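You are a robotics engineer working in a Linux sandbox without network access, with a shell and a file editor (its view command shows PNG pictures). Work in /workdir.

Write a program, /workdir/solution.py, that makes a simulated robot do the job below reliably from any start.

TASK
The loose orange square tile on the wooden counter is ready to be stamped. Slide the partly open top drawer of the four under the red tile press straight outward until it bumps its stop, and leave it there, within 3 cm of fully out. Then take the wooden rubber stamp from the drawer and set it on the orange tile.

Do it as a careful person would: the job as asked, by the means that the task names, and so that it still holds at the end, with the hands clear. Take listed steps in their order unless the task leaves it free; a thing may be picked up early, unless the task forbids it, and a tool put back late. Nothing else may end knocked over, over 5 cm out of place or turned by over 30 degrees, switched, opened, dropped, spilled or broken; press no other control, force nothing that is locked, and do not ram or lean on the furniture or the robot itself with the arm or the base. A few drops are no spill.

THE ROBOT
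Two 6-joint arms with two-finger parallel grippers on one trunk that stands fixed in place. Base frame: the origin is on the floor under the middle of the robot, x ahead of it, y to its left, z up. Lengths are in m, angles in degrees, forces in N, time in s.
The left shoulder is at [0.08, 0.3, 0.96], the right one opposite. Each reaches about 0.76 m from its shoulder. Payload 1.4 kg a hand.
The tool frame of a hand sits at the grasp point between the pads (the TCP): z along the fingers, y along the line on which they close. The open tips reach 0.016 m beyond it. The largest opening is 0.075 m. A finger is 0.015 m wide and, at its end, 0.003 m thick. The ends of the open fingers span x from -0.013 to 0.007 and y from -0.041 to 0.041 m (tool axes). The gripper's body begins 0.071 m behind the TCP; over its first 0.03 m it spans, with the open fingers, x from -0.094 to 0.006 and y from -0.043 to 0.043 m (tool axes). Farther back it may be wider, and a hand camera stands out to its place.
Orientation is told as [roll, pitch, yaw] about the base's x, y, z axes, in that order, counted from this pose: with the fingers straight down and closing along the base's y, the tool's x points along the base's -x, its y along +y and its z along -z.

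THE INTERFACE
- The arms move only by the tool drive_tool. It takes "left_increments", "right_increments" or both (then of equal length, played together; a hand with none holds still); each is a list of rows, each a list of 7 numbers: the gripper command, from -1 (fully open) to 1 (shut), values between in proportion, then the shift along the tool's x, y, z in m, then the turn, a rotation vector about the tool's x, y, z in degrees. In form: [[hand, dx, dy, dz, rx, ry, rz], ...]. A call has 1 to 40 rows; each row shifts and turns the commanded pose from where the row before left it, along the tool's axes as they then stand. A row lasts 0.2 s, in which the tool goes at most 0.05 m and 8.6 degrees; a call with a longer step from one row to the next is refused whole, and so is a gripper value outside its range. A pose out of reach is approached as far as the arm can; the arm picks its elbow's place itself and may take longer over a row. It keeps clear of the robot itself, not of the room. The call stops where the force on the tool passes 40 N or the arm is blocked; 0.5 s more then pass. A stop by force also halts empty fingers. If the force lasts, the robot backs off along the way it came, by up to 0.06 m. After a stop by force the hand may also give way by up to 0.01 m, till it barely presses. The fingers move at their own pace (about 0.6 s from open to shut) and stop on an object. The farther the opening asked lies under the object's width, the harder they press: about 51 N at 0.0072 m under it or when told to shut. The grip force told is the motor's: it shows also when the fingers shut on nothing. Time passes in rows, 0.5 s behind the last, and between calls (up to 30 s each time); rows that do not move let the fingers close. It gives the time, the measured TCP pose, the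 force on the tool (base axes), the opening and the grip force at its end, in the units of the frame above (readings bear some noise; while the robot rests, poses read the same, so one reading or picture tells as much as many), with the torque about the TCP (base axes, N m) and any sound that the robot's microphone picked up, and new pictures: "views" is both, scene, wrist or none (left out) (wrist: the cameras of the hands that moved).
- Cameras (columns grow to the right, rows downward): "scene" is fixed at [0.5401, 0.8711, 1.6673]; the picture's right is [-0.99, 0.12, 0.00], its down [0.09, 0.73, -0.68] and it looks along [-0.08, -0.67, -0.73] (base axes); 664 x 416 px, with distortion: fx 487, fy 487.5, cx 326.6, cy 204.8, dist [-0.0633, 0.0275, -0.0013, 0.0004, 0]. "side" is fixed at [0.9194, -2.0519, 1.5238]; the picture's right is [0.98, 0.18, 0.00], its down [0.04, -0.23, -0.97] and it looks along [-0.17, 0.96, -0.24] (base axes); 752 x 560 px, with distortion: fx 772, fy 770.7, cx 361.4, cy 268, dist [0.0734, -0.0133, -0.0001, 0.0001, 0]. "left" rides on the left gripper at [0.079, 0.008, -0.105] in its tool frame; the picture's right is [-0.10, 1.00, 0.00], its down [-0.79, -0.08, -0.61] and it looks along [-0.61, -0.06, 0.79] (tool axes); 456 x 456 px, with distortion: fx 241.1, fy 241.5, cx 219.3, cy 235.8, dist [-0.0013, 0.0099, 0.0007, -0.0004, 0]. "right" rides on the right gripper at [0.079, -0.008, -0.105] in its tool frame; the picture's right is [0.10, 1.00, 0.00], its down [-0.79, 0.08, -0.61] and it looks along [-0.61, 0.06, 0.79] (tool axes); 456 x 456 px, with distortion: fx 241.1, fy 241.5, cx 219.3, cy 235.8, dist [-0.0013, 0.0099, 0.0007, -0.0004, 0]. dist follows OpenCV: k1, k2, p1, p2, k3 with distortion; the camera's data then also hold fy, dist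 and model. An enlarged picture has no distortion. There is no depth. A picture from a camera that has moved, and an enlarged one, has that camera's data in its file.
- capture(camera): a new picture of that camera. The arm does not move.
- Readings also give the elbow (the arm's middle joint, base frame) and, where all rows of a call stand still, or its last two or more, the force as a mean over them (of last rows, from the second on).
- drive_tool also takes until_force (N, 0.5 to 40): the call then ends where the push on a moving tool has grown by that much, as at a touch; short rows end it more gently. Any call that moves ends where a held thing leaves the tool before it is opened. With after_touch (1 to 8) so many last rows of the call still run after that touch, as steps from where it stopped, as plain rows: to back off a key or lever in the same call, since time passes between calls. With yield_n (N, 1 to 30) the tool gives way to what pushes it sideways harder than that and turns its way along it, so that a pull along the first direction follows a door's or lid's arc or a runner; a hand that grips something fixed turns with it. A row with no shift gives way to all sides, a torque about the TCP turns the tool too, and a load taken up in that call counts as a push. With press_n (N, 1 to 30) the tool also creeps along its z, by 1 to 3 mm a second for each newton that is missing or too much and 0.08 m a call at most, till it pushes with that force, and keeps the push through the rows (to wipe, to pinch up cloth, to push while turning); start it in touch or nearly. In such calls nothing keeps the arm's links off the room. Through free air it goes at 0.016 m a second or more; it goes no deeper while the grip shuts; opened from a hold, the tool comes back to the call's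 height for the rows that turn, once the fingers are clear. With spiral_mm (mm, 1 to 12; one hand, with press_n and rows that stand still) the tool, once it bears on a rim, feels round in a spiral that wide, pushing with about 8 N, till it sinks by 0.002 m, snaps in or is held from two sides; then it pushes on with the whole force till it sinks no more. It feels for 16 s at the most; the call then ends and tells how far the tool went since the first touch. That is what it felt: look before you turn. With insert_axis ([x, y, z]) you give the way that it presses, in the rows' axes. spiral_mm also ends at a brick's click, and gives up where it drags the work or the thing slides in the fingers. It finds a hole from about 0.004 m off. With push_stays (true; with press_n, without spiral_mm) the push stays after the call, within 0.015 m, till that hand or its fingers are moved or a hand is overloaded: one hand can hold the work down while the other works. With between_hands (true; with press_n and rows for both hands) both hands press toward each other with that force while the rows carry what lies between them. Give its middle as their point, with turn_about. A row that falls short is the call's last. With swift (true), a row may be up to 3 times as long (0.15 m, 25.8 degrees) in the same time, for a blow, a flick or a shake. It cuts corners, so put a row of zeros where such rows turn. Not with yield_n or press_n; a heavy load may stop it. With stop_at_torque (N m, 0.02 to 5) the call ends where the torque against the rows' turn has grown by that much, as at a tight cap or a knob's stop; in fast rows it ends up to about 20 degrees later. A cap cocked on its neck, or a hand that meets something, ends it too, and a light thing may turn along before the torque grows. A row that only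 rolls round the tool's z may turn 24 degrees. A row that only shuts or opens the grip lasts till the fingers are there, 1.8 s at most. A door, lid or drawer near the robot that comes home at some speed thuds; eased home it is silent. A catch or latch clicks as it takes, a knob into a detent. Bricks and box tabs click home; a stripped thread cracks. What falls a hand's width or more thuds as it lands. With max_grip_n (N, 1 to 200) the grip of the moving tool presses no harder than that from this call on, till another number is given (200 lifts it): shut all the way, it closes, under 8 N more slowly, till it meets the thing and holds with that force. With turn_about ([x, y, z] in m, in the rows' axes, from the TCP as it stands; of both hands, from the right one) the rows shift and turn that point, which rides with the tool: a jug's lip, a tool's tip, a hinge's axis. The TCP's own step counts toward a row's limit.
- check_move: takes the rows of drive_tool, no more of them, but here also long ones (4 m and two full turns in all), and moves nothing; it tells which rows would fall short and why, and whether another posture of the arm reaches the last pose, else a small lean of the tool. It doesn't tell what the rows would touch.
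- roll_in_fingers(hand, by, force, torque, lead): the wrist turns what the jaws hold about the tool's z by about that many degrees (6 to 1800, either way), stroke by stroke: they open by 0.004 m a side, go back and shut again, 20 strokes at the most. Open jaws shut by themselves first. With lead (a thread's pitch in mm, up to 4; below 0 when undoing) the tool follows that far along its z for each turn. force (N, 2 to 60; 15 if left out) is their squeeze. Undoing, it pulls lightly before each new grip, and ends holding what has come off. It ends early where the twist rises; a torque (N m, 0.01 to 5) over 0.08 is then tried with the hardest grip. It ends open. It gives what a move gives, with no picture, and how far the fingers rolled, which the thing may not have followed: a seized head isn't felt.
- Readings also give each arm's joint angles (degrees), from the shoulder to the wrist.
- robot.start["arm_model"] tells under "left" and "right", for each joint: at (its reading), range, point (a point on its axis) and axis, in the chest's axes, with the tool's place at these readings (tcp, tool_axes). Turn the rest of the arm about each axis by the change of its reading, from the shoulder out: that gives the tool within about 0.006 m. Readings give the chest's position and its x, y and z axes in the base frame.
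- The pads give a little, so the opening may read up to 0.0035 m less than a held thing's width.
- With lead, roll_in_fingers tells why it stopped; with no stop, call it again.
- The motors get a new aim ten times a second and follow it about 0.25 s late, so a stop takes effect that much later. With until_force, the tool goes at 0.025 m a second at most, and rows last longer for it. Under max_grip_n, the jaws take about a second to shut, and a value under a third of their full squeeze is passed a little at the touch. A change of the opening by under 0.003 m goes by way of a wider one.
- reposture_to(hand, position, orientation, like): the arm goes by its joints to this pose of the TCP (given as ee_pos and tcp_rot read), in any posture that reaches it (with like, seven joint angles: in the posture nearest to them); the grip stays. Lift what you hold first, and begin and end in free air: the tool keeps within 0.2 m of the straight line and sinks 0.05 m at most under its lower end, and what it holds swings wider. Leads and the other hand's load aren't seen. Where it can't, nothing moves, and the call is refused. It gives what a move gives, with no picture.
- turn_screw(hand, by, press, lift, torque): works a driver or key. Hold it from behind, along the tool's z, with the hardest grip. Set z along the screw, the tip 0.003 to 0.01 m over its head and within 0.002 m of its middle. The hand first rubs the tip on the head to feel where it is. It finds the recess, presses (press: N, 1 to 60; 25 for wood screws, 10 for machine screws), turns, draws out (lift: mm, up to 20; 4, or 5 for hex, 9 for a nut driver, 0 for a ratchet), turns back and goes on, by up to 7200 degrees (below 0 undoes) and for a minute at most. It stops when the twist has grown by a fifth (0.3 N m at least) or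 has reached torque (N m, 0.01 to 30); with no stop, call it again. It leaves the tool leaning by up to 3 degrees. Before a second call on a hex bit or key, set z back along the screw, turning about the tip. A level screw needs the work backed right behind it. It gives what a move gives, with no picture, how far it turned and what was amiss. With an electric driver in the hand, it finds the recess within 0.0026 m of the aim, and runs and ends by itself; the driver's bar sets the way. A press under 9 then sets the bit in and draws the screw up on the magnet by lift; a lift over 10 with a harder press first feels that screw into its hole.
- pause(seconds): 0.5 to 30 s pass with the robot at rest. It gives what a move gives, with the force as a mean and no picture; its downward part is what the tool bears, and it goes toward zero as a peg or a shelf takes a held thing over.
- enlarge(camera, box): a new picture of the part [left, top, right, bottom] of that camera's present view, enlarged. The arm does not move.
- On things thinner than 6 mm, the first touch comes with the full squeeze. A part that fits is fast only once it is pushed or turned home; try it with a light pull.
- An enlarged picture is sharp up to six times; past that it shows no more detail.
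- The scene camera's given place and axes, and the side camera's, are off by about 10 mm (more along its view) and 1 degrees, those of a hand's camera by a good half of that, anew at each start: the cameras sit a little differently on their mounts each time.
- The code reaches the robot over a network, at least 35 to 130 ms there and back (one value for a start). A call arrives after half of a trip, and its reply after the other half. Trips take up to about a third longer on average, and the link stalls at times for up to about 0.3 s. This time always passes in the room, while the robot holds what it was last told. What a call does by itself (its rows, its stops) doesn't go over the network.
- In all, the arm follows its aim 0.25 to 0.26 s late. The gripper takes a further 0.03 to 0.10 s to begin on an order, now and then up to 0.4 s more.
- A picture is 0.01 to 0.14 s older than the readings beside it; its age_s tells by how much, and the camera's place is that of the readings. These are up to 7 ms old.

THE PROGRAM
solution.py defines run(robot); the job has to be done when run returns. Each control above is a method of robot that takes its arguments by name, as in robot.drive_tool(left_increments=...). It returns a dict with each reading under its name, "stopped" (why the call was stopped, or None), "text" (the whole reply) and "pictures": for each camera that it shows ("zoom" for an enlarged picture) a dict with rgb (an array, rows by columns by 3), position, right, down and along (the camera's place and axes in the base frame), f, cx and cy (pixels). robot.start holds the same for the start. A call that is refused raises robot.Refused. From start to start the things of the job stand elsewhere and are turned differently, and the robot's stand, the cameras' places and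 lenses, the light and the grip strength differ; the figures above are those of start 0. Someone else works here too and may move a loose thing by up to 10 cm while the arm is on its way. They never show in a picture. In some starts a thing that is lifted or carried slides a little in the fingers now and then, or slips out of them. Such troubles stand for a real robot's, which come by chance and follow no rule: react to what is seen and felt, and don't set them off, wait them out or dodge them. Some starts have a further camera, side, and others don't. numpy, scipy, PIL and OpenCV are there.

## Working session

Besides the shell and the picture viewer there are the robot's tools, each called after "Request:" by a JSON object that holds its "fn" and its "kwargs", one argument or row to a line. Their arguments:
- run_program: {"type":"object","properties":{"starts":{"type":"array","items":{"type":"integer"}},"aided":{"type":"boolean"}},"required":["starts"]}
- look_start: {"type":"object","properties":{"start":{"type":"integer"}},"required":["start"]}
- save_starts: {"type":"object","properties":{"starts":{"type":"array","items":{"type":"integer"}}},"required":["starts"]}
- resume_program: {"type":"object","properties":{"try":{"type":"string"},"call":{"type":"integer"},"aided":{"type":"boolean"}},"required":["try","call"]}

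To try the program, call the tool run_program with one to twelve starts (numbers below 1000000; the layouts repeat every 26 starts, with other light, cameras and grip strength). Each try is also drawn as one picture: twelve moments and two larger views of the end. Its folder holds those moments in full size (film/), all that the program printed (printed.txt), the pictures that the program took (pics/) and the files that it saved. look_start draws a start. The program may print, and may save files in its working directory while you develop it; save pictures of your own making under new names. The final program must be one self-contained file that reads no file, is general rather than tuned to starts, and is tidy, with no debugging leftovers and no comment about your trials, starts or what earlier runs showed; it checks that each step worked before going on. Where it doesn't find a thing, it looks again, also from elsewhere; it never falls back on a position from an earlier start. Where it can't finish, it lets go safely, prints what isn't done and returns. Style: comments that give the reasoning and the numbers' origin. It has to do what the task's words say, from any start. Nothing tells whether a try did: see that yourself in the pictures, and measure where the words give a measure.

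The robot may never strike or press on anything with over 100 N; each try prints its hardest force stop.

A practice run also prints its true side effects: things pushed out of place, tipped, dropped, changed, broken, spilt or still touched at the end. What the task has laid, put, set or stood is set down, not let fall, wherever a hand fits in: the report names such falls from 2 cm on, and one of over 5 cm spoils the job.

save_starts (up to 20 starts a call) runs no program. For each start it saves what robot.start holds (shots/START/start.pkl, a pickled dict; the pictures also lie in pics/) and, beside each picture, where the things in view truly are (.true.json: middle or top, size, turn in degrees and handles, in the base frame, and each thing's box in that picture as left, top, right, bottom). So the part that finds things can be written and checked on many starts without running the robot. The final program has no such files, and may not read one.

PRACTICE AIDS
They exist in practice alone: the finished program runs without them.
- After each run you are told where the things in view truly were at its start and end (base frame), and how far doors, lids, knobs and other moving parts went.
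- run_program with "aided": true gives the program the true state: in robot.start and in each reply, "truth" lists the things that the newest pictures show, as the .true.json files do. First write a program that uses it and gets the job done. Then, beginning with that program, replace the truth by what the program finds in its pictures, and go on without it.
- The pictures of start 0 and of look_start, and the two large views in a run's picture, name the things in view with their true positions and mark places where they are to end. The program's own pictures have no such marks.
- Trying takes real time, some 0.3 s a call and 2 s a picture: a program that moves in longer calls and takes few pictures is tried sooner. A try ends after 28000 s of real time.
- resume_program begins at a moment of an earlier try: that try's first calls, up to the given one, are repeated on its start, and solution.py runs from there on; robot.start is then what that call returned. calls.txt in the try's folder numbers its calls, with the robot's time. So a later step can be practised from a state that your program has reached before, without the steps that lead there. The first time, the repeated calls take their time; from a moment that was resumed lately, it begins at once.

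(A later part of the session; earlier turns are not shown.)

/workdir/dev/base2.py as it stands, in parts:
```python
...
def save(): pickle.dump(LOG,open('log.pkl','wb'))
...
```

Request:
{"fn": "run_program", "kwargs": {
  "starts": [313,315,317,318,319,321,322]
}}

```text
start 313: the program ran to its end; ended at 115 s after 65 calls; force stops 0; side effects: none; picture: runs/031_start313/film.png
truly, at the start (base frame, m): top counter drawer middle [0.784, 0.242, 0.779], slid to 0.1 (shut 0.0, open 0.475); terracotta tile middle [0.598, 0.381, 0.915], turned -52.0 degrees; round-end wooden modelling tool middle [0.68, 0.298, 0.762], turned 45.0 degrees; pointed wooden modelling tool middle [0.722, 0.255, 0.762], turned 47.0 degrees; slant-end wooden modelling tool middle [0.764, 0.213, 0.762], turned 49.0 degrees; press ram middle [0.785, 0.318, 1.048], slid to -0.0 (shut 0.0, open 0.05); pencil middle [0.795, 0.182, 0.763], turned 48.0 degrees
truly, at the end (base frame, m): top counter drawer middle [0.519, -0.023, 0.779], slid to 0.4749 (shut 0.0, open 0.475); rubber stamp middle [0.595, 0.375, 0.956], turned -57.0 degrees; terracotta tile middle [0.598, 0.381, 0.915], turned -52.0 degrees; press ram middle [0.785, 0.318, 1.048], slid to -0.0 (shut 0.0, open 0.05); press lever middle [0.88, 0.307, 1.218], turned to -0.0 degrees (shut 0.0, open 100.0); pencil middle [0.53, -0.083, 0.763], turned 48.0 degrees; slant-end wooden modelling tool middle [0.499, -0.052, 0.762], turned 49.0 degrees
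truly, parts that move: top counter drawer slides from 0 (shut) to 475 (open) mm: 100 at the start, 100 to 475 on the way, 474.9 at the end; press ram slides from 0 (shut) to 50 (open) mm: -0 at the start, -0 to -0 on the way, -0 at the end; second counter drawer slides from 0 (shut) to 475 (open) mm: 0 at the start, 0 to 0 on the way, 0 at the end; third counter drawer slides from 0 (shut) to 475 (open) mm: 0 at the start, 0 to 0 on the way, 0 at the end; press lever turns from 0 (shut) to 100 (open) degrees: -0 at the start, -0 to -0 on the way, -0 at the end
The drawer is out at its stop and the stamp stands on the tile.

start 315: the program ran to its end; ended at 120 s after 65 calls; force stops 0; side effects: none; picture: runs/031_start315/film.png
truly, at the start (base frame, m): top counter drawer middle [0.854, 0.242, 0.779], slid to 0.1 (shut 0.0, open 0.475); rubber stamp middle [0.873, 0.291, 0.795], turned 89.0 degrees; terracotta tile middle [0.687, 0.376, 0.915], turned 146.0 degrees; pointed wooden modelling tool middle [0.715, 0.244, 0.762], turned 47.0 degrees; slant-end wooden modelling tool middle [0.757, 0.202, 0.762], turned 49.0 degrees
truly, at the end (base frame, m): top counter drawer middle [0.589, -0.023, 0.779], slid to 0.475 (shut 0.0, open 0.475); rubber stamp middle [0.688, 0.377, 0.956], turned 106.0 degrees; terracotta tile middle [0.688, 0.376, 0.915], turned 146.0 degrees; press ram middle [0.856, 0.318, 1.048], slid to -0.0 (shut 0.0, open 0.05); round-end wooden modelling tool middle [0.407, 0.021, 0.762], turned 45.0 degrees; press lever middle [0.951, 0.307, 1.218], turned to -0.0 degrees (shut 0.0, open 100.0); pointed wooden modelling tool middle [0.45, -0.021, 0.762], turned 47.0 degrees; slant-end wooden modelling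 tool middle [0.492, -0.064, 0.762], turned 49.0 degrees
truly, parts that move: top counter drawer slides from 0 (shut) to 475 (open) mm: 100 at the start, 100 to 475 on the way, 475 at the end; press ram slides from 0 (shut) to 50 (open) mm: -0 at the start, -0 to -0 on the way, -0 at the end; second counter drawer slides from 0 (shut) to 475 (open) mm: 0 at the start, 0 to 0 on the way, 0 at the end; press lever turns from 0 (shut) to 100 (open) degrees: -0 at the start, -0 to -0 on the way, -0 at the end
The drawer is out at its stop and the stamp stands on the tile.

start 317: the program ran to its end; ended at 116 s after 69 calls; force stops 0; side effects: none; picture: runs/031_start317/film.png
truly, at the start (base frame, m): top counter drawer middle [0.784, 0.242, 0.779], slid to 0.1 (shut 0.0, open 0.475); terracotta tile middle [0.64, 0.404, 0.915], turned 130.0 degrees; round-end wooden modelling tool middle [0.661, 0.316, 0.762], turned 45.0 degrees; pointed wooden modelling tool middle [0.704, 0.274, 0.762], turned 47.0 degrees; slant-end wooden modelling tool middle [0.746, 0.231, 0.762], turned 49.0 degrees; press ram middle [0.785, 0.318, 1.048], slid to -0.0 (shut 0.0, open 0.05); pencil middle [0.795, 0.182, 0.763], turned 48.0 degrees
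truly, at the end (base frame, m): top counter drawer middle [0.518, -0.023, 0.779], slid to 0.475 (shut 0.0, open 0.475); rubber stamp middle [0.64, 0.406, 0.956], turned 41.0 degrees; terracotta tile middle [0.64, 0.404, 0.915], turned 130.0 degrees; press ram middle [0.785, 0.318, 1.048], slid to -0.0 (shut 0.0, open 0.05); press lever middle [0.88, 0.307, 1.218], turned to -0.0 degrees (shut 0.0, open 100.0); round-end wooden modelling tool middle [0.396, 0.051, 0.762], turned 45.0 degrees; pencil middle [0.53, -0.083, 0.763], turned 48.0 degrees
truly, parts that move: top counter drawer slides from 0 (shut) to 475 (open) mm: 100 at the start, 100 to 475 on the way, 475 at the end; press ram slides from 0 (shut) to 50 (open) mm: -0 at the start, -0 to -0 on the way, -0 at the end; second counter drawer slides from 0 (shut) to 475 (open) mm: 0 at the start, 0 to 0 on the way, 0 at the end; press lever turns from 0 (shut) to 100 (open) degrees: -0 at the start, -0 to -0 on the way, -0 at the end
The drawer is out at its stop and the stamp stands on the tile.

start 318: the program ran to its end; ended at 112 s after 65 calls; force stops 0; side effects: none; picture: runs/031_start318/film.png
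truly, at the start (base frame, m): top counter drawer middle [0.784, 0.242, 0.779], slid to 0.1 (shut 0.0, open 0.475); rubber stamp middle [0.918, 0.324, 0.795], turned 13.0 degrees; terracotta tile middle [0.607, 0.388, 0.915], turned -43.0 degrees; round-end wooden modelling tool middle [0.624, 0.308, 0.762], turned 45.0 degrees; pointed wooden modelling tool middle [0.666, 0.266, 0.762], turned 47.0 degrees; slant-end wooden modelling tool middle [0.709, 0.223, 0.762], turned 49.0 degrees; press ram middle [0.785, 0.318, 1.048], slid to -0.0 (shut 0.0, open 0.05); small ring mould middle [0.724, 0.366, 0.632], turned 45.0 degrees; pencil middle [0.795, 0.182, 0.763], turned 48.0 degrees
truly, at the end (base frame, m): top counter drawer middle [0.518, -0.023, 0.779], slid to 0.475 (shut 0.0, open 0.475); rubber stamp middle [0.607, 0.391, 0.956], turned 48.0 degrees; terracotta tile middle [0.607, 0.388, 0.915], turned -43.0 degrees; press ram middle [0.785, 0.318, 1.048], slid to -0.0 (shut 0.0, open 0.05); press lever middle [0.88, 0.307, 1.218], turned to -0.0 degrees (shut 0.0, open 100.0); pencil middle [0.53, -0.083, 0.763], turned 48.0 degrees; slant-end wooden modelling tool middle [0.443, -0.042, 0.762], turned 49.0 degrees
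truly, parts that move: top counter drawer slides from 0 (shut) to 475 (open) mm: 100 at the start, 99.9 to 475 on the way, 475 at the end; press ram slides from 0 (shut) to 50 (open) mm: -0 at the start, -0 to -0 on the way, -0 at the end; second counter drawer slides from 0 (shut) to 475 (open) mm: 0 at the start, 0 to 0 on the way, 0 at the end; press lever turns from 0 (shut) to 100 (open) degrees: -0 at the start, -0 to -0 on the way, -0 at the end
The drawer is out at its stop and the stamp stands on the tile.

start 319: the program ran to its end; ended at 107 s after 64 calls; force stops 0; side effects: none; picture: runs/031_start319/film.png
truly, at the start (base frame, m): top counter drawer middle [0.784, 0.242, 0.779], slid to 0.1 (shut 0.0, open 0.475); rubber stamp middle [0.777, 0.433, 0.795], turned -105.0 degrees; terracotta tile middle [0.633, 0.391, 0.915], turned 111.0 degrees; round-end wooden modelling tool middle [0.624, 0.354, 0.762], turned 45.0 degrees; pointed wooden modelling tool middle [0.666, 0.311, 0.762], turned 47.0 degrees; slant-end wooden modelling tool middle [0.709, 0.269, 0.762], turned 49.0 degrees; press ram middle [0.785, 0.318, 1.048], slid to -0.0 (shut 0.0, open 0.05); pencil middle [0.795, 0.182, 0.763], turned 48.0 degrees
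truly, at the end (base frame, m): top counter drawer middle [0.519, -0.023, 0.779], slid to 0.475 (shut 0.0, open 0.475); rubber stamp middle [0.627, 0.396, 0.956], turned -55.0 degrees; terracotta tile middle [0.633, 0.391, 0.915], turned 111.0 degrees; press ram middle [0.785, 0.318, 1.048], slid to -0.0 (shut 0.0, open 0.05); press lever middle [0.88, 0.307, 1.218], turned to -0.0 degrees (shut 0.0, open 100.0); pencil middle [0.53, -0.083, 0.763], turned 48.0 degrees
truly, parts that move: top counter drawer slides from 0 (shut) to 475 (open) mm: 100 at the start, 100 to 475 on the way, 475 at the end; press ram slides from 0 (shut) to 50 (open) mm: -0 at the start, -0 to -0 on the way, -0 at the end; second counter drawer slides from 0 (shut) to 475 (open) mm: 0 at the start, 0 to 0 on the way, 0 at the end; press lever turns from 0 (shut) to 100 (open) degrees: -0 at the start, -0 to -0 on the way, -0 at the end
The drawer is out at its stop and the stamp stands on the tile.

start 321: the program ran to its end; ended at 111 s after 66 calls; force stops 0; side effects: none; picture: runs/031_start321/film.png
truly, at the start (base frame, m): top counter drawer middle [0.819, 0.207, 0.779], slid to 0.1 (shut 0.0, open 0.475); rubber stamp middle [0.863, 0.332, 0.795], turned -77.0 degrees; terracotta tile middle [0.638, 0.307, 0.915], turned -28.0 degrees; round-end wooden modelling tool middle [0.652, 0.325, 0.762], turned 45.0 degrees; pointed wooden modelling tool middle [0.694, 0.283, 0.762], turned 47.0 degrees; slant-end wooden modelling tool middle [0.737, 0.24, 0.762], turned 49.0 degrees; small ring mould middle [0.759, 0.331, 0.632], turned 45.0 degrees
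truly, at the end (base frame, m): top counter drawer middle [0.554, -0.058, 0.779], slid to 0.4749 (shut 0.0, open 0.475); rubber stamp middle [0.633, 0.307, 0.956], turned -66.0 degrees; terracotta tile middle [0.638, 0.307, 0.915], turned -28.0 degrees; press ram middle [0.82, 0.283, 1.048], slid to -0.0 (shut 0.0, open 0.05); round-end wooden modelling tool middle [0.387, 0.06, 0.762], turned 45.0 degrees; pointed wooden modelling tool middle [0.429, 0.018, 0.762], turned 47.0 degrees; slant-end wooden modelling tool middle [0.472, -0.025, 0.762], turned 49.0 degrees; press lever middle [0.916, 0.271, 1.218], turned to -0.0 degrees (shut 0.0, open 100.0); pencil middle [0.565, -0.118, 0.763], turned 48.0 degrees
truly, parts that move: top counter drawer slides from 0 (shut) to 475 (open) mm: 100 at the start, 100 to 475 on the way, 474.9 at the end; press ram slides from 0 (shut) to 50 (open) mm: -0 at the start, -0 to -0 on the way, -0 at the end; second counter drawer slides from 0 (shut) to 475 (open) mm: 0 at the start, 0 to 0 on the way, 0 at the end; press lever turns from 0 (shut) to 100 (open) degrees: -0 at the start, -0 to -0 on the way, -0 at the end
The drawer is out at its stop and the stamp stands on the tile.

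start 322: the program ran to its end; ended at 112 s after 66 calls; force stops 0; side effects: none; picture: runs/031_start322/film.png
truly, at the start (base frame, m): top counter drawer middle [0.819, 0.136, 0.779], slid to 0.1 (shut 0.0, open 0.475); terracotta tile middle [0.633, 0.267, 0.915], turned -29.0 degrees; round-end wooden modelling tool middle [0.712, 0.194, 0.762], turned 45.0 degrees; pointed wooden modelling tool middle [0.754, 0.152, 0.762], turned 47.0 degrees
truly, at the end (base frame, m): top counter drawer middle [0.554, -0.129, 0.779], slid to 0.475 (shut 0.0, open 0.475); rubber stamp middle [0.635, 0.265, 0.956], turned -64.0 degrees; terracotta tile middle [0.634, 0.267, 0.915], turned -29.0 degrees; press ram middle [0.82, 0.212, 1.048], slid to -0.0 (shut 0.0, open 0.05); press lever middle [0.916, 0.2, 1.218], turned to -0.0 degrees (shut 0.0, open 100.0); pencil middle [0.565, -0.189, 0.763], turned 48.0 degrees; pointed wooden modelling tool middle [0.489, -0.113, 0.762], turned 47.0 degrees; slant-end wooden modelling tool middle [0.532, -0.156, 0.762], turned 49.0 degrees; round-end wooden modelling tool middle [0.447, -0.071, 0.762], turned 45.0 degrees
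truly, parts that move: top counter drawer slides from 0 (shut) to 475 (open) mm: 100 at the start, 100 to 475 on the way, 475 at the end; press ram slides from 0 (shut) to 50 (open) mm: -0 at the start, -0 to -0 on the way, -0 at the end; second counter drawer slides from 0 (shut) to 475 (open) mm: 0 at the start, 0 to 0 on the way, 0 at the end; press lever turns from 0 (shut) to 100 (open) degrees: -0 at the start, -0 to -0 on the way, -0 at the end
The drawer is out at its stop and the stamp stands on the tile.
```

```bash
cd /workdir && md5sum solution.py dev/solution_030.py && wc -l solution.py && ls runs | tail -20
```

```text
83353610234bb9526f5ef2ffff855c2c  solution.py
83353610234bb9526f5ef2ffff855c2c  dev/solution_030.py
1647 solution.py
029_start8
030_start312
030_start314
030_start316
030_start320
030_start323
030_start325
030_start327
030_start329
030_start330
030_start333
030_start334
030_start337
031_start313
031_start315
031_start317
031_start318
031_start319
031_start321
031_start322
```

Request:
{"fn": "run_program", "kwargs": {
  "starts": [324,326,328,331,332,335,336]
}}

```text
start 324: the program ran to its end; ended at 112 s after 64 calls; force stops 0; side effects: none; picture: runs/032_start324/film.png
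truly, at the start (base frame, m): top counter drawer middle [0.854, 0.171, 0.779], slid to 0.1 (shut 0.0, open 0.475); terracotta tile middle [0.669, 0.225, 0.915], turned 106.0 degrees; round-end wooden modelling tool middle [0.692, 0.235, 0.762], turned 45.0 degrees; pointed wooden modelling tool middle [0.734, 0.192, 0.762], turned 47.0 degrees; slant-end wooden modelling tool middle [0.776, 0.15, 0.762], turned 49.0 degrees
truly, at the end (base frame, m): top counter drawer middle [0.589, -0.094, 0.779], slid to 0.475 (shut 0.0, open 0.475); rubber stamp middle [0.667, 0.226, 0.956], turned -141.0 degrees; terracotta tile middle [0.669, 0.225, 0.915], turned 106.0 degrees; press ram middle [0.856, 0.247, 1.048], slid to -0.0 (shut 0.0, open 0.05); press lever middle [0.951, 0.236, 1.218], turned to -0.0 degrees (shut 0.0, open 100.0); slant-end wooden modelling tool middle [0.511, -0.115, 0.762], turned 49.0 degrees; pointed wooden modelling tool middle [0.469, -0.073, 0.762], turned 47.0 degrees; pencil middle [0.6, -0.153, 0.763], turned 48.0 degrees
truly, parts that move: top counter drawer slides from 0 (shut) to 475 (open) mm: 100 at the start, 100 to 475 on the way, 475 at the end; press ram slides from 0 (shut) to 50 (open) mm: -0 at the start, -0 to -0 on the way, -0 at the end; second counter drawer slides from 0 (shut) to 475 (open) mm: 0 at the start, 0 to 0 on the way, 0 at the end; press lever turns from 0 (shut) to 100 (open) degrees: -0 at the start, -0 to -0 on the way, -0 at the end
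The drawer is out at its stop and the stamp stands on the tile.

start 326: the program ran to its end; ended at 112 s after 66 calls; force stops 0; side effects: none; picture: runs/032_start326/film.png
truly, at the start (base frame, m): top counter drawer middle [0.819, 0.277, 0.779], slid to 0.1 (shut 0.0, open 0.475); terracotta tile middle [0.637, 0.416, 0.915], turned 171.0 degrees; round-end wooden modelling tool middle [0.705, 0.343, 0.762], turned 45.0 degrees; pointed wooden modelling tool middle [0.747, 0.301, 0.762], turned 47.0 degrees; slant-end wooden modelling tool middle [0.79, 0.258, 0.762], turned 49.0 degrees
truly, at the end (base frame, m): top counter drawer middle [0.554, 0.012, 0.779], slid to 0.475 (shut 0.0, open 0.475); rubber stamp middle [0.636, 0.417, 0.956], turned -95.0 degrees; terracotta tile middle [0.637, 0.416, 0.915], turned 171.0 degrees; press ram middle [0.82, 0.354, 1.048], slid to -0.0 (shut 0.0, open 0.05); press lever middle [0.916, 0.342, 1.218], turned to -0.0 degrees (shut 0.0, open 100.0)
truly, parts that move: top counter drawer slides from 0 (shut) to 475 (open) mm: 100 at the start, 100 to 475 on the way, 475 at the end; press ram slides from 0 (shut) to 50 (open) mm: -0 at the start, -0 to -0 on the way, -0 at the end; second counter drawer slides from 0 (shut) to 475 (open) mm: 0 at the start, 0 to 0 on the way, 0 at the end; press lever turns from 0 (shut) to 100 (open) degrees: -0 at the start, -0 to -0 on the way, -0 at the end
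The drawer is out at its stop and the stamp stands on the tile.

start 328: the program ran to its end; ended at 121 s after 66 calls; force stops 0; side effects: none; picture: runs/032_start328/film.png
truly, at the start (base frame, m): top counter drawer middle [0.784, 0.242, 0.779], slid to 0.1 (shut 0.0, open 0.475); terracotta tile middle [0.625, 0.395, 0.915], turned 126.0 degrees; round-end wooden modelling tool middle [0.684, 0.293, 0.762], turned 45.0 degrees; pointed wooden modelling tool middle [0.727, 0.25, 0.762], turned 47.0 degrees; slant-end wooden modelling tool middle [0.769, 0.208, 0.762], turned 49.0 degrees; press ram middle [0.785, 0.318, 1.048], slid to -0.0 (shut 0.0, open 0.05); pencil middle [0.795, 0.182, 0.763], turned 48.0 degrees
truly, at the end (base frame, m): top counter drawer middle [0.519, -0.023, 0.779], slid to 0.4749 (shut 0.0, open 0.475); rubber stamp middle [0.63, 0.394, 0.956], turned 179.0 degrees; terracotta tile middle [0.625, 0.395, 0.915], turned 126.0 degrees; press ram middle [0.785, 0.318, 1.048], slid to -0.0 (shut 0.0, open 0.05); press lever middle [0.88, 0.307, 1.218], turned to -0.0 degrees (shut 0.0, open 100.0); pencil middle [0.53, -0.083, 0.763], turned 48.0 degrees
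truly, parts that move: top counter drawer slides from 0 (shut) to 475 (open) mm: 100 at the start, 100 to 474.9 on the way, 474.9 at the end; press ram slides from 0 (shut) to 50 (open) mm: -0 at the start, -0 to -0 on the way, -0 at the end; second counter drawer slides from 0 (shut) to 475 (open) mm: 0 at the start, 0 to 0 on the way, 0 at the end; press lever turns from 0 (shut) to 100 (open) degrees: -0 at the start, -0 to -0 on the way, -0 at the end
The drawer is out at its stop and the stamp stands on the tile.

start 331: the program ran to its end; ended at 111 s after 65 calls; force stops 0; side effects: none; picture: runs/032_start331/film.png
truly, at the start (base frame, m): top counter drawer middle [0.784, 0.171, 0.779], slid to 0.1 (shut 0.0, open 0.475); terracotta tile middle [0.606, 0.33, 0.915], turned 134.0 degrees; round-end wooden modelling tool middle [0.607, 0.221, 0.762], turned 45.0 degrees; pointed wooden modelling tool middle [0.649, 0.178, 0.762], turned 47.0 degrees; slant-end wooden modelling tool middle [0.692, 0.136, 0.762], turned 49.0 degrees; press ram middle [0.785, 0.247, 1.048], slid to -0.0 (shut 0.0, open 0.05)
truly, at the end (base frame, m): top counter drawer middle [0.519, -0.094, 0.779], slid to 0.4749 (shut 0.0, open 0.475); rubber stamp middle [0.598, 0.322, 0.956], turned 89.0 degrees; terracotta tile middle [0.606, 0.33, 0.915], turned 134.0 degrees; press ram middle [0.785, 0.247, 1.048], slid to -0.0 (shut 0.0, open 0.05); slant-end wooden modelling tool middle [0.426, -0.129, 0.762], turned 49.0 degrees; pencil middle [0.53, -0.153, 0.763], turned 48.0 degrees; pointed wooden modelling tool middle [0.384, -0.087, 0.762], turned 47.0 degrees; press lever middle [0.88, 0.236, 1.218], turned to -0.0 degrees (shut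 0.0, open 100.0); round-end wooden modelling tool middle [0.342, -0.044, 0.762], turned 45.0 degrees
truly, parts that move: top counter drawer slides from 0 (shut) to 475 (open) mm: 100 at the start, 100 to 475 on the way, 474.9 at the end; press ram slides from 0 (shut) to 50 (open) mm: -0 at the start, -0 to -0 on the way, -0 at the end; second counter drawer slides from 0 (shut) to 475 (open) mm: 0 at the start, 0 to 0 on the way, 0 at the end; third counter drawer slides from 0 (shut) to 475 (open) mm: 0 at the start, 0 to 0 on the way, 0 at the end; press lever turns from 0 (shut) to 100 (open) degrees: -0 at the start, -0 to -0 on the way, -0 at the end
The drawer is out at its stop and the stamp stands on the tile.

start 332: the program ran to its end; ended at 123 s after 67 calls; force stops 0; side effects: none; picture: runs/032_start332/film.png
truly, at the start (base frame, m): top counter drawer middle [0.784, 0.242, 0.779], slid to 0.1 (shut 0.0, open 0.475); terracotta tile middle [0.614, 0.298, 0.915], turned 42.0 degrees; round-end wooden modelling tool middle [0.61, 0.367, 0.762], turned 45.0 degrees; pointed wooden modelling tool middle [0.653, 0.325, 0.762], turned 47.0 degrees; slant-end wooden modelling tool middle [0.695, 0.282, 0.762], turned 49.0 degrees; press ram middle [0.785, 0.318, 1.048], slid to -0.0 (shut 0.0, open 0.05); pencil middle [0.795, 0.182, 0.763], turned 48.0 degrees
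truly, at the end (base frame, m): top counter drawer middle [0.519, -0.023, 0.779], slid to 0.4749 (shut 0.0, open 0.475); rubber stamp middle [0.617, 0.301, 0.956], turned -80.0 degrees; terracotta tile middle [0.615, 0.299, 0.915], turned 42.0 degrees; press ram middle [0.785, 0.318, 1.048], slid to -0.0 (shut 0.0, open 0.05); press lever middle [0.88, 0.307, 1.218], turned to -0.0 degrees (shut 0.0, open 100.0); pencil middle [0.53, -0.083, 0.763], turned 48.0 degrees; round-end wooden modelling tool middle [0.345, 0.102, 0.762], turned 45.0 degrees
truly, parts that move: top counter drawer slides from 0 (shut) to 475 (open) mm: 100 at the start, 100 to 475 on the way, 474.9 at the end; press ram slides from 0 (shut) to 50 (open) mm: -0 at the start, -0 to -0 on the way, -0 at the end; second counter drawer slides from 0 (shut) to 475 (open) mm: 0 at the start, 0 to 0 on the way, 0 at the end; third counter drawer slides from 0 (shut) to 475 (open) mm: 0 at the start, 0 to 0 on the way, 0 at the end; press lever turns from 0 (shut) to 100 (open) degrees: -0 at the start, -0 to -0 on the way, -0 at the end
The drawer is out at its stop and the stamp stands on the tile.

start 335: the program ran to its end; ended at 173 s after 95 calls; force stops 0; side effects: none; picture: runs/032_start335/film.png
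truly, at the start (base frame, m): top counter drawer middle [0.784, 0.171, 0.779], slid to 0.1 (shut 0.0, open 0.475); rubber stamp middle [0.856, 0.415, 0.795], turned 34.0 degrees; terracotta tile middle [0.566, 0.271, 0.915], turned -59.0 degrees; round-end wooden modelling tool middle [0.732, 0.346, 0.762], turned 45.0 degrees; pointed wooden modelling tool middle [0.774, 0.303, 0.762], turned 47.0 degrees; press ram middle [0.785, 0.247, 1.048], slid to -0.0 (shut 0.0, open 0.05); slant-end wooden modelling tool middle [0.817, 0.261, 0.762], turned 49.0 degrees
truly, at the end (base frame, m): top counter drawer middle [0.519, -0.094, 0.779], slid to 0.4749 (shut 0.0, open 0.475); rubber stamp middle [0.59, 0.255, 0.956], turned 40.0 degrees; terracotta tile middle [0.59, 0.252, 0.915], turned -57.0 degrees; press ram middle [0.785, 0.247, 1.048], slid to -0.0 (shut 0.0, open 0.05); round-end wooden modelling tool middle [0.467, 0.081, 0.762], turned 45.0 degrees; pencil middle [0.53, -0.153, 0.763], turned 48.0 degrees; press lever middle [0.88, 0.236, 1.218], turned to -0.0 degrees (shut 0.0, open 100.0); pointed wooden modelling tool middle [0.509, 0.038, 0.762], turned 47.0 degrees
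truly, parts that move: top counter drawer slides from 0 (shut) to 475 (open) mm: 100 at the start, 100 to 475 on the way, 474.9 at the end; press ram slides from 0 (shut) to 50 (open) mm: -0 at the start, -0 to -0 on the way, -0 at the end; second counter drawer slides from 0 (shut) to 475 (open) mm: 0 at the start, 0 to 0 on the way, 0 at the end; third counter drawer slides from 0 (shut) to 475 (open) mm: 0 at the start, 0 to 0 on the way, 0 at the end; press lever turns from 0 (shut) to 100 (open) degrees: -0 at the start, -0 to -0 on the way, -0 at the end
The drawer is out at its stop and the stamp stands on the tile.

start 336: the program ran to its end; ended at 116 s after 67 calls; force stops 0; side effects: none; picture: runs/032_start336/film.png
truly, at the start (base frame, m): top counter drawer middle [0.819, 0.136, 0.779], slid to 0.1 (shut 0.0, open 0.475); rubber stamp middle [0.885, 0.316, 0.795], turned -63.0 degrees; terracotta tile middle [0.625, 0.198, 0.915], turned 100.0 degrees; round-end wooden modelling tool middle [0.73, 0.274, 0.762], turned 45.0 degrees; pointed wooden modelling tool middle [0.773, 0.231, 0.762], turned 47.0 degrees
truly, at the end (base frame, m): top counter drawer middle [0.554, -0.129, 0.779], slid to 0.4747 (shut 0.0, open 0.475); rubber stamp middle [0.626, 0.196, 0.956], turned -60.0 degrees; terracotta tile middle [0.626, 0.198, 0.915], turned 100.0 degrees; press ram middle [0.82, 0.212, 1.048], slid to -0.0 (shut 0.0, open 0.05); pencil middle [0.565, -0.189, 0.763], turned 48.0 degrees; round-end wooden modelling tool middle [0.466, 0.009, 0.762], turned 45.0 degrees; press lever middle [0.916, 0.2, 1.218], turned to -0.0 degrees (shut 0.0, open 100.0); pointed wooden modelling tool middle [0.508, -0.034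, 0.762], turned 47.0 degrees
truly, parts that move: top counter drawer slides from 0 (shut) to 475 (open) mm: 100 at the start, 99.9 to 475 on the way, 474.7 at the end; press ram slides from 0 (shut) to 50 (open) mm: -0 at the start, -0 to -0 on the way, -0 at the end; second counter drawer slides from 0 (shut) to 475 (open) mm: 0 at the start, 0 to 0 on the way, 0 at the end; third counter drawer slides from 0 (shut) to 475 (open) mm: 0 at the start, 0 to 0 on the way, 0 at the end; press lever turns from 0 (shut) to 100 (open) degrees: -0 at the start, -0 to -0 on the way, -0 at the end
The drawer is out at its stop and the stamp stands on the tile.
```

View /workdir/runs/032_start335/film.png

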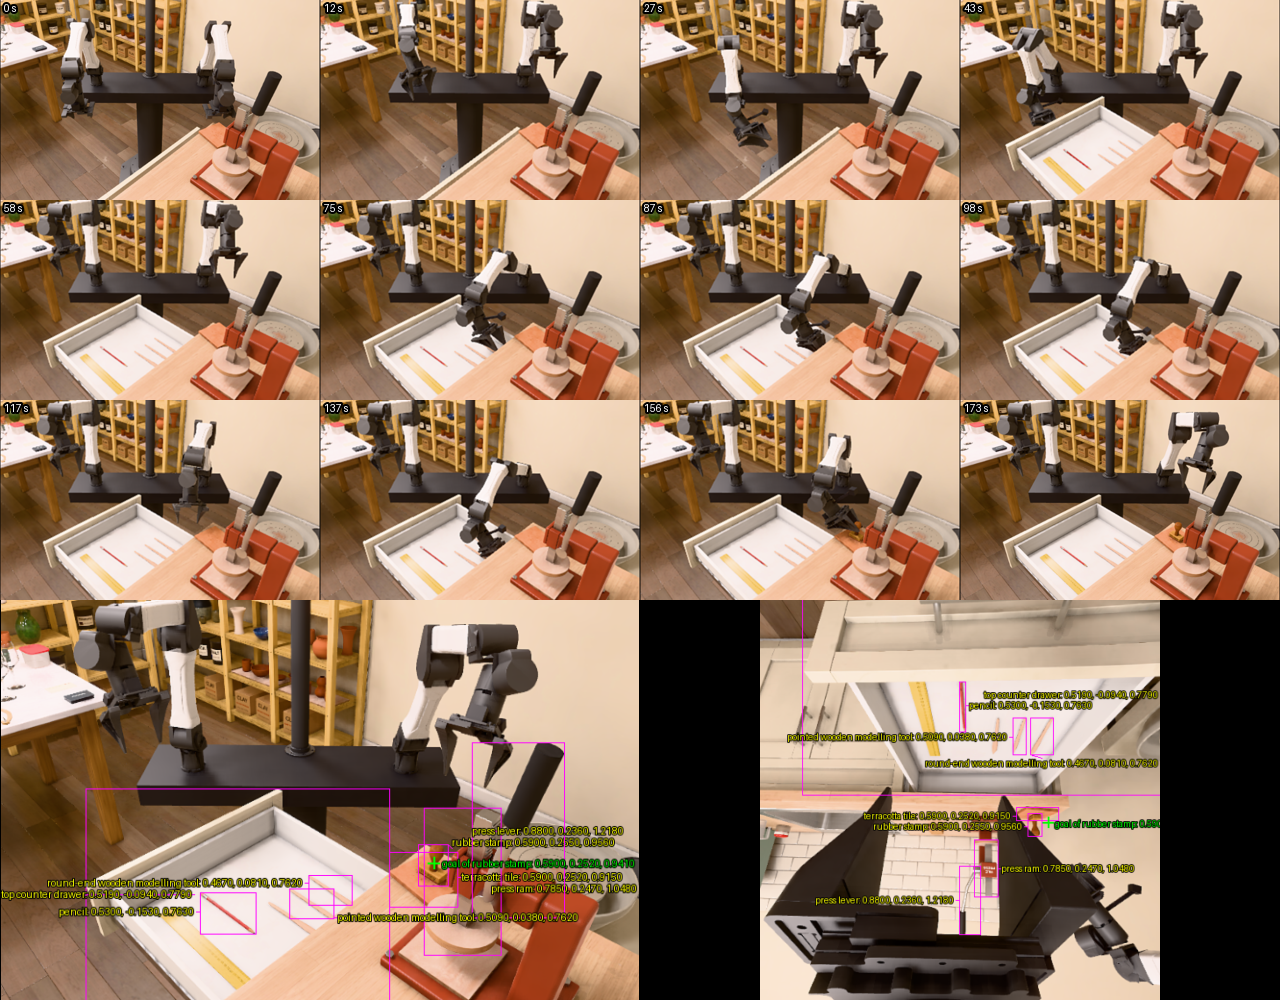

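```bash
cd /workdir && cat runs/032_start335/printed.txt; cut -c1-220 runs/032_start335/calls.txt; ls runs/032_start335/pics | head -100; ls runs/032_start335
```

```text
The drawer is out at its stop and the stamp stands on the tile.
1 1.9 s drive_tool
2 3.7 s drive_tool
3 6.3 s drive_tool
4 10.0 s drive_tool
5 11.0 s pause
6 11.1 s capture
7 12.4 s pause
8 12.5 s capture
9 13.7 s pause
10 13.8 s capture
11 17.1 s pause
12 17.1 s capture
13 19.3 s pause
14 19.3 s capture
15 21.5 s drive_tool
16 27.1 s drive_tool
17 28.2 s pause
18 28.2 s capture
19 30.9 s drive_tool
20 32.0 s pause
21 32.1 s capture
22 34.3 s drive_tool
23 35.7 s drive_tool
24 37.3 s drive_tool
25 42.7 s drive_tool
26 46.9 s drive_tool
27 48.3 s drive_tool
28 52.3 s drive_tool
29 57.7 s drive_tool
30 58.8 s pause
31 58.8 s capture
32 60.9 s pause
33 61.0 s capture
34 63.6 s drive_tool
35 64.7 s pause
36 64.8 s capture
37 67.1 s drive_tool
38 75.1 s drive_tool
39 76.2 s pause
40 76.2 s capture
41 78.0 s drive_tool
42 79.1 s pause
43 79.2 s capture
44 80.9 s drive_tool
45 81.9 s drive_tool
46 82.9 s drive_tool
47 83.9 s drive_tool
48 85.3 s drive_tool
49 87.1 s drive_tool
50 88.3 s drive_tool
51 89.3 s pause
52 89.4 s capture
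53 91.6 s drive_tool
54 92.5 s drive_tool
55 93.9 s drive_tool
56 95.1 s drive_tool
57 97.7 s drive_tool
58 98.8 s drive_tool
59 100.2 s drive_tool
60 102.4 s drive_tool
61 111.0 s drive_tool
62 112.9 s drive_tool
63 114.0 s pause
64 114.0 s capture
65 117.1 s drive_tool
66 118.2 s pause
67 118.3 s capture
68 120.6 s drive_tool
69 129.7 s drive_tool
70 130.8 s pause
71 130.8 s capture
72 132.6 s drive_tool
73 133.7 s pause
74 133.8 s capture
75 135.5 s drive_tool
76 136.9 s drive_tool
77 138.7 s drive_tool
78 139.9 s drive_tool
79 140.9 s pause
80 141.0 s capture
81 147.0 s drive_tool
82 148.2 s drive_tool
83 149.3 s pause
84 149.3 s capture
85 152.2 s drive_tool
86 153.4 s drive_tool
87 156.0 s drive_tool
88 157.2 s drive_tool
89 158.5 s drive_tool
90 160.9 s drive_tool
91 169.8 s drive_tool
92 170.8 s pause
93 170.9 s capture
94 173.1 s pause
95 173.1 s capture
000_left.json
000_left.png
000_right.json
000_right.png
000_scene.json
000_scene.png
000_side.json
000_side.png
007_left.json
007_left.png
010_right.json
010_right.png
012_right.json
012_right.png
014_right.json
014_right.png
017_left.json
017_left.png
022_right.json
022_right.png
025_right.json
025_right.png
039_right.json
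039_right.png
041_right.json
041_right.png
045_left.json
045_left.png
050_left.json
050_left.png
053_left.json
053_left.png
064_left.json
064_left.png
079_left.json
079_left.png
083_left.json
083_left.png
088_left.json
088_left.png
091_left.json
091_left.png
098_left.json
098_left.png
103_left.json
103_left.png
114_left.json
114_left.png
116_right.json
116_right.png
calls.txt
film
film.png
pics
printed.txt
solution.py
```

```bash
cd /workdir && python3 -c "
from PIL import Image, ImageDraw
n=['007','017','045','050','053','064','079','083','088','091','098','103','114']
W=380
im=Image.new('RGB',(W*5,W*3))
for i,k in enumerate(n):
    p=Image.open(f'runs/032_start335/pics/{k}_left.png').convert('RGB').resize((W,W))
    ImageDraw.Draw(p).text((5,5),k,fill=(255,0,0))
    im.paste(p,((i%5)*W,(i//5)*W))
im.save('/tmp/m335.png')
"; ls src; grep -n "^def \|^class \|    def " solution.py
```

```text
a_geometry.py
b_vision.py
c_arm.py
d_plan.py
e_job.py
27:class Unfinished(Exception):
33:def turn(vector):
38:def turn_of(axes):
42:def about(axis, angles):
46:def rotate(axes, vectors):
50:def length(vectors):
54:def unit(vectors):
58:def grid(*values):
63:def steps(limit, step):
67:def pointing(azimuth, dip, roll=0):
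73:def hidden(eye, points, boxes):
82:def box_distance(points, box):
125:def line(x, y, z):
130:def panel(x, y, z):
134:def box_edges(x, y, z):
160:def furniture_boxes(opening):
164:def furniture_edges(opening):
168:def turned_part(*rings):
185:def stamp_points(stamp):
196:def wire(corners, spacing):
223:def both_fingers(points, width):
230:def sample(image, pixels):
234:def disc(size):
238:class View:
244:    def __init__(self, picture, width):
259:    def pixels(self, points):
263:    def project(self, points):
266:    def rays(self, pixels):
270:    def mask_hand(self, mount, mount_axes):
281:    def sees(self, points, boxes):
284:    def tints(self):
296:    def cut_off(self):
301:def find_mount(views, mount, mount_axes):
314:    def contrast(places):
329:def room_axes(view, guess, turns, doubt):
348:    def misses(axes):
367:def edge_maps(view):
381:def blurred(maps, pixels):
385:def edge_points(view, eye, edges, boxes):
399:def edge_strength(view, maps, points, runs, eyes, axes, order=1):
405:def search_eye(view, cells):
423:def fit_edges(view, edges, boxes, doubt):
440:    def pose(x):        # a unit of x moves the edges by about a pixel
443:    def strength(x):
446:    def cost(x):
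454:def find_opening(view, openings):
473:def colour_cast(view, boxes):
485:def within(values, low, high, softness=0.03):
489:class Colours:
492:    def __init__(self, view):
506:def find_tile(view, boxes):
544:class StampMatch:
548:    def __init__(self, view, colours, middle, boxes, level, tile):
578:        def spread(where, cells):
589:    def draw(self, foot, axes):
601:    def overlap(self, foot, axes):
609:    def block_area(self, foot, axes):
614:    def fit(self, foot, axes, shifts, turns):
619:        def pose(x):
623:        def misfit(x, blur):
636:def supports(opening):
642:def inside_tile(points, tile):
647:def stamp_guesses(view, colours, opening, tile):
668:def find_stamp(view, opening, tile, last):
685:def follow_held_stamp(view, stamp, closing, opening, tile):
717:def angle_about(axis, start, end):
722:class Chain:
725:    def __init__(self, start, hand):
737:    def forward(self, joints):
746:    def inverse(self, position, axes):
772:    def margin(self, joints):
778:class Arm:
781:    def __init__(self, robot, hand):
800:    def read(self, reply):
804:    def set_errors(self, stand, errors):
810:    def pose(self, joints=None):
816:    def load_pose(self):
820:    def solve(self, position, axes):
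825:    def bearing(self, point):
830:    def clearance(self, joints, boxes, width=FULL_WIDTH, load=None):
850:    def drive(self, rows, **options):
861:    def follow(self, path, step=0.035):
889:    def straight(self, position, axes, start=None):
897:    def settle(self, position, axes, tolerance, step=0.012):
905:    def slide(self, shift, step, **options):
912:    def touch_down(self):
919:    def open_to(self, width):
924:    def picture(self):
934:def calibrate(arms, stand):
936:    def misfit(x):
973:def obstacles(opening, tile):
981:def between(*stops):
987:def plan_route(arm, goal, boxes):
989:    def gaps(path):
1007:def viewpoints(arm, target, boxes):
1027:def plan_pull(arm, opening, boxes):
1048:def knob_grip(stamp, axes):
1053:def gripped(stamp, position, axes):
1065:def lifted(position, axes):
1070:def holding(load, foot, stamp_axes):
1076:def upright(stamp_axes):
1080:def standing_places(arm, tile):
1090:def turning_places(arm, stamp, tile):
1112:def plan_set_down(arm, start, load, place, boxes):
1128:def plan_carry(arm, start, load, place, boxes):
1138:    def room(path):
1169:def knob_grips(arm, stamp, boxes):
1194:def plan_grip(arm, stamp, places, boxes):
1214:class Job:
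1215:    def __init__(self, robot):
1227:    def boxes(self):
1232:    def note(self, arm, view):
1243:    def look(self, arm, measure=False):
1270:    def go(self, arm, goal):
1279:    def views_of(self, arm, targets, rounds=3, **options):
1288:    def find_furniture(self):
1304:    def recognise(self, arm):
1326:    def measure_drawer(self):
1333:    def spot_tile(self, view):
1339:    def spot_stamp(self, view):
1344:    def seek_tile(self):
1351:    def confirm_stamp(self):
1363:    def seek_stamp(self):
1375:    def drawer_is_out(self):
1379:    def open_drawer(self):
1391:    def grip_handle(self):
1398:        def short_of_bar(distance):
1413:    def pull(self):
1430:    def release_handle(self):
1439:    def rest_right_hand(self):
1449:    def stamp_is_set(self):
1455:    def move_stamp(self):
1472:    def close_in(self):
1502:    def take_knob(self):
1513:    def haul(self, path, step):
1527:    def still_held(self):
1539:    def carry(self, *places):
1548:    def carry_to_tile(self):
1572:    def put_back(self):
1588:    def set_down(self, place):
1596:    def lower(self, stamp, tool):
1606:    def leave_stamp(self):
1619:    def run(self):
1630:    def let_go(self):
1639:def run(robot):
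```

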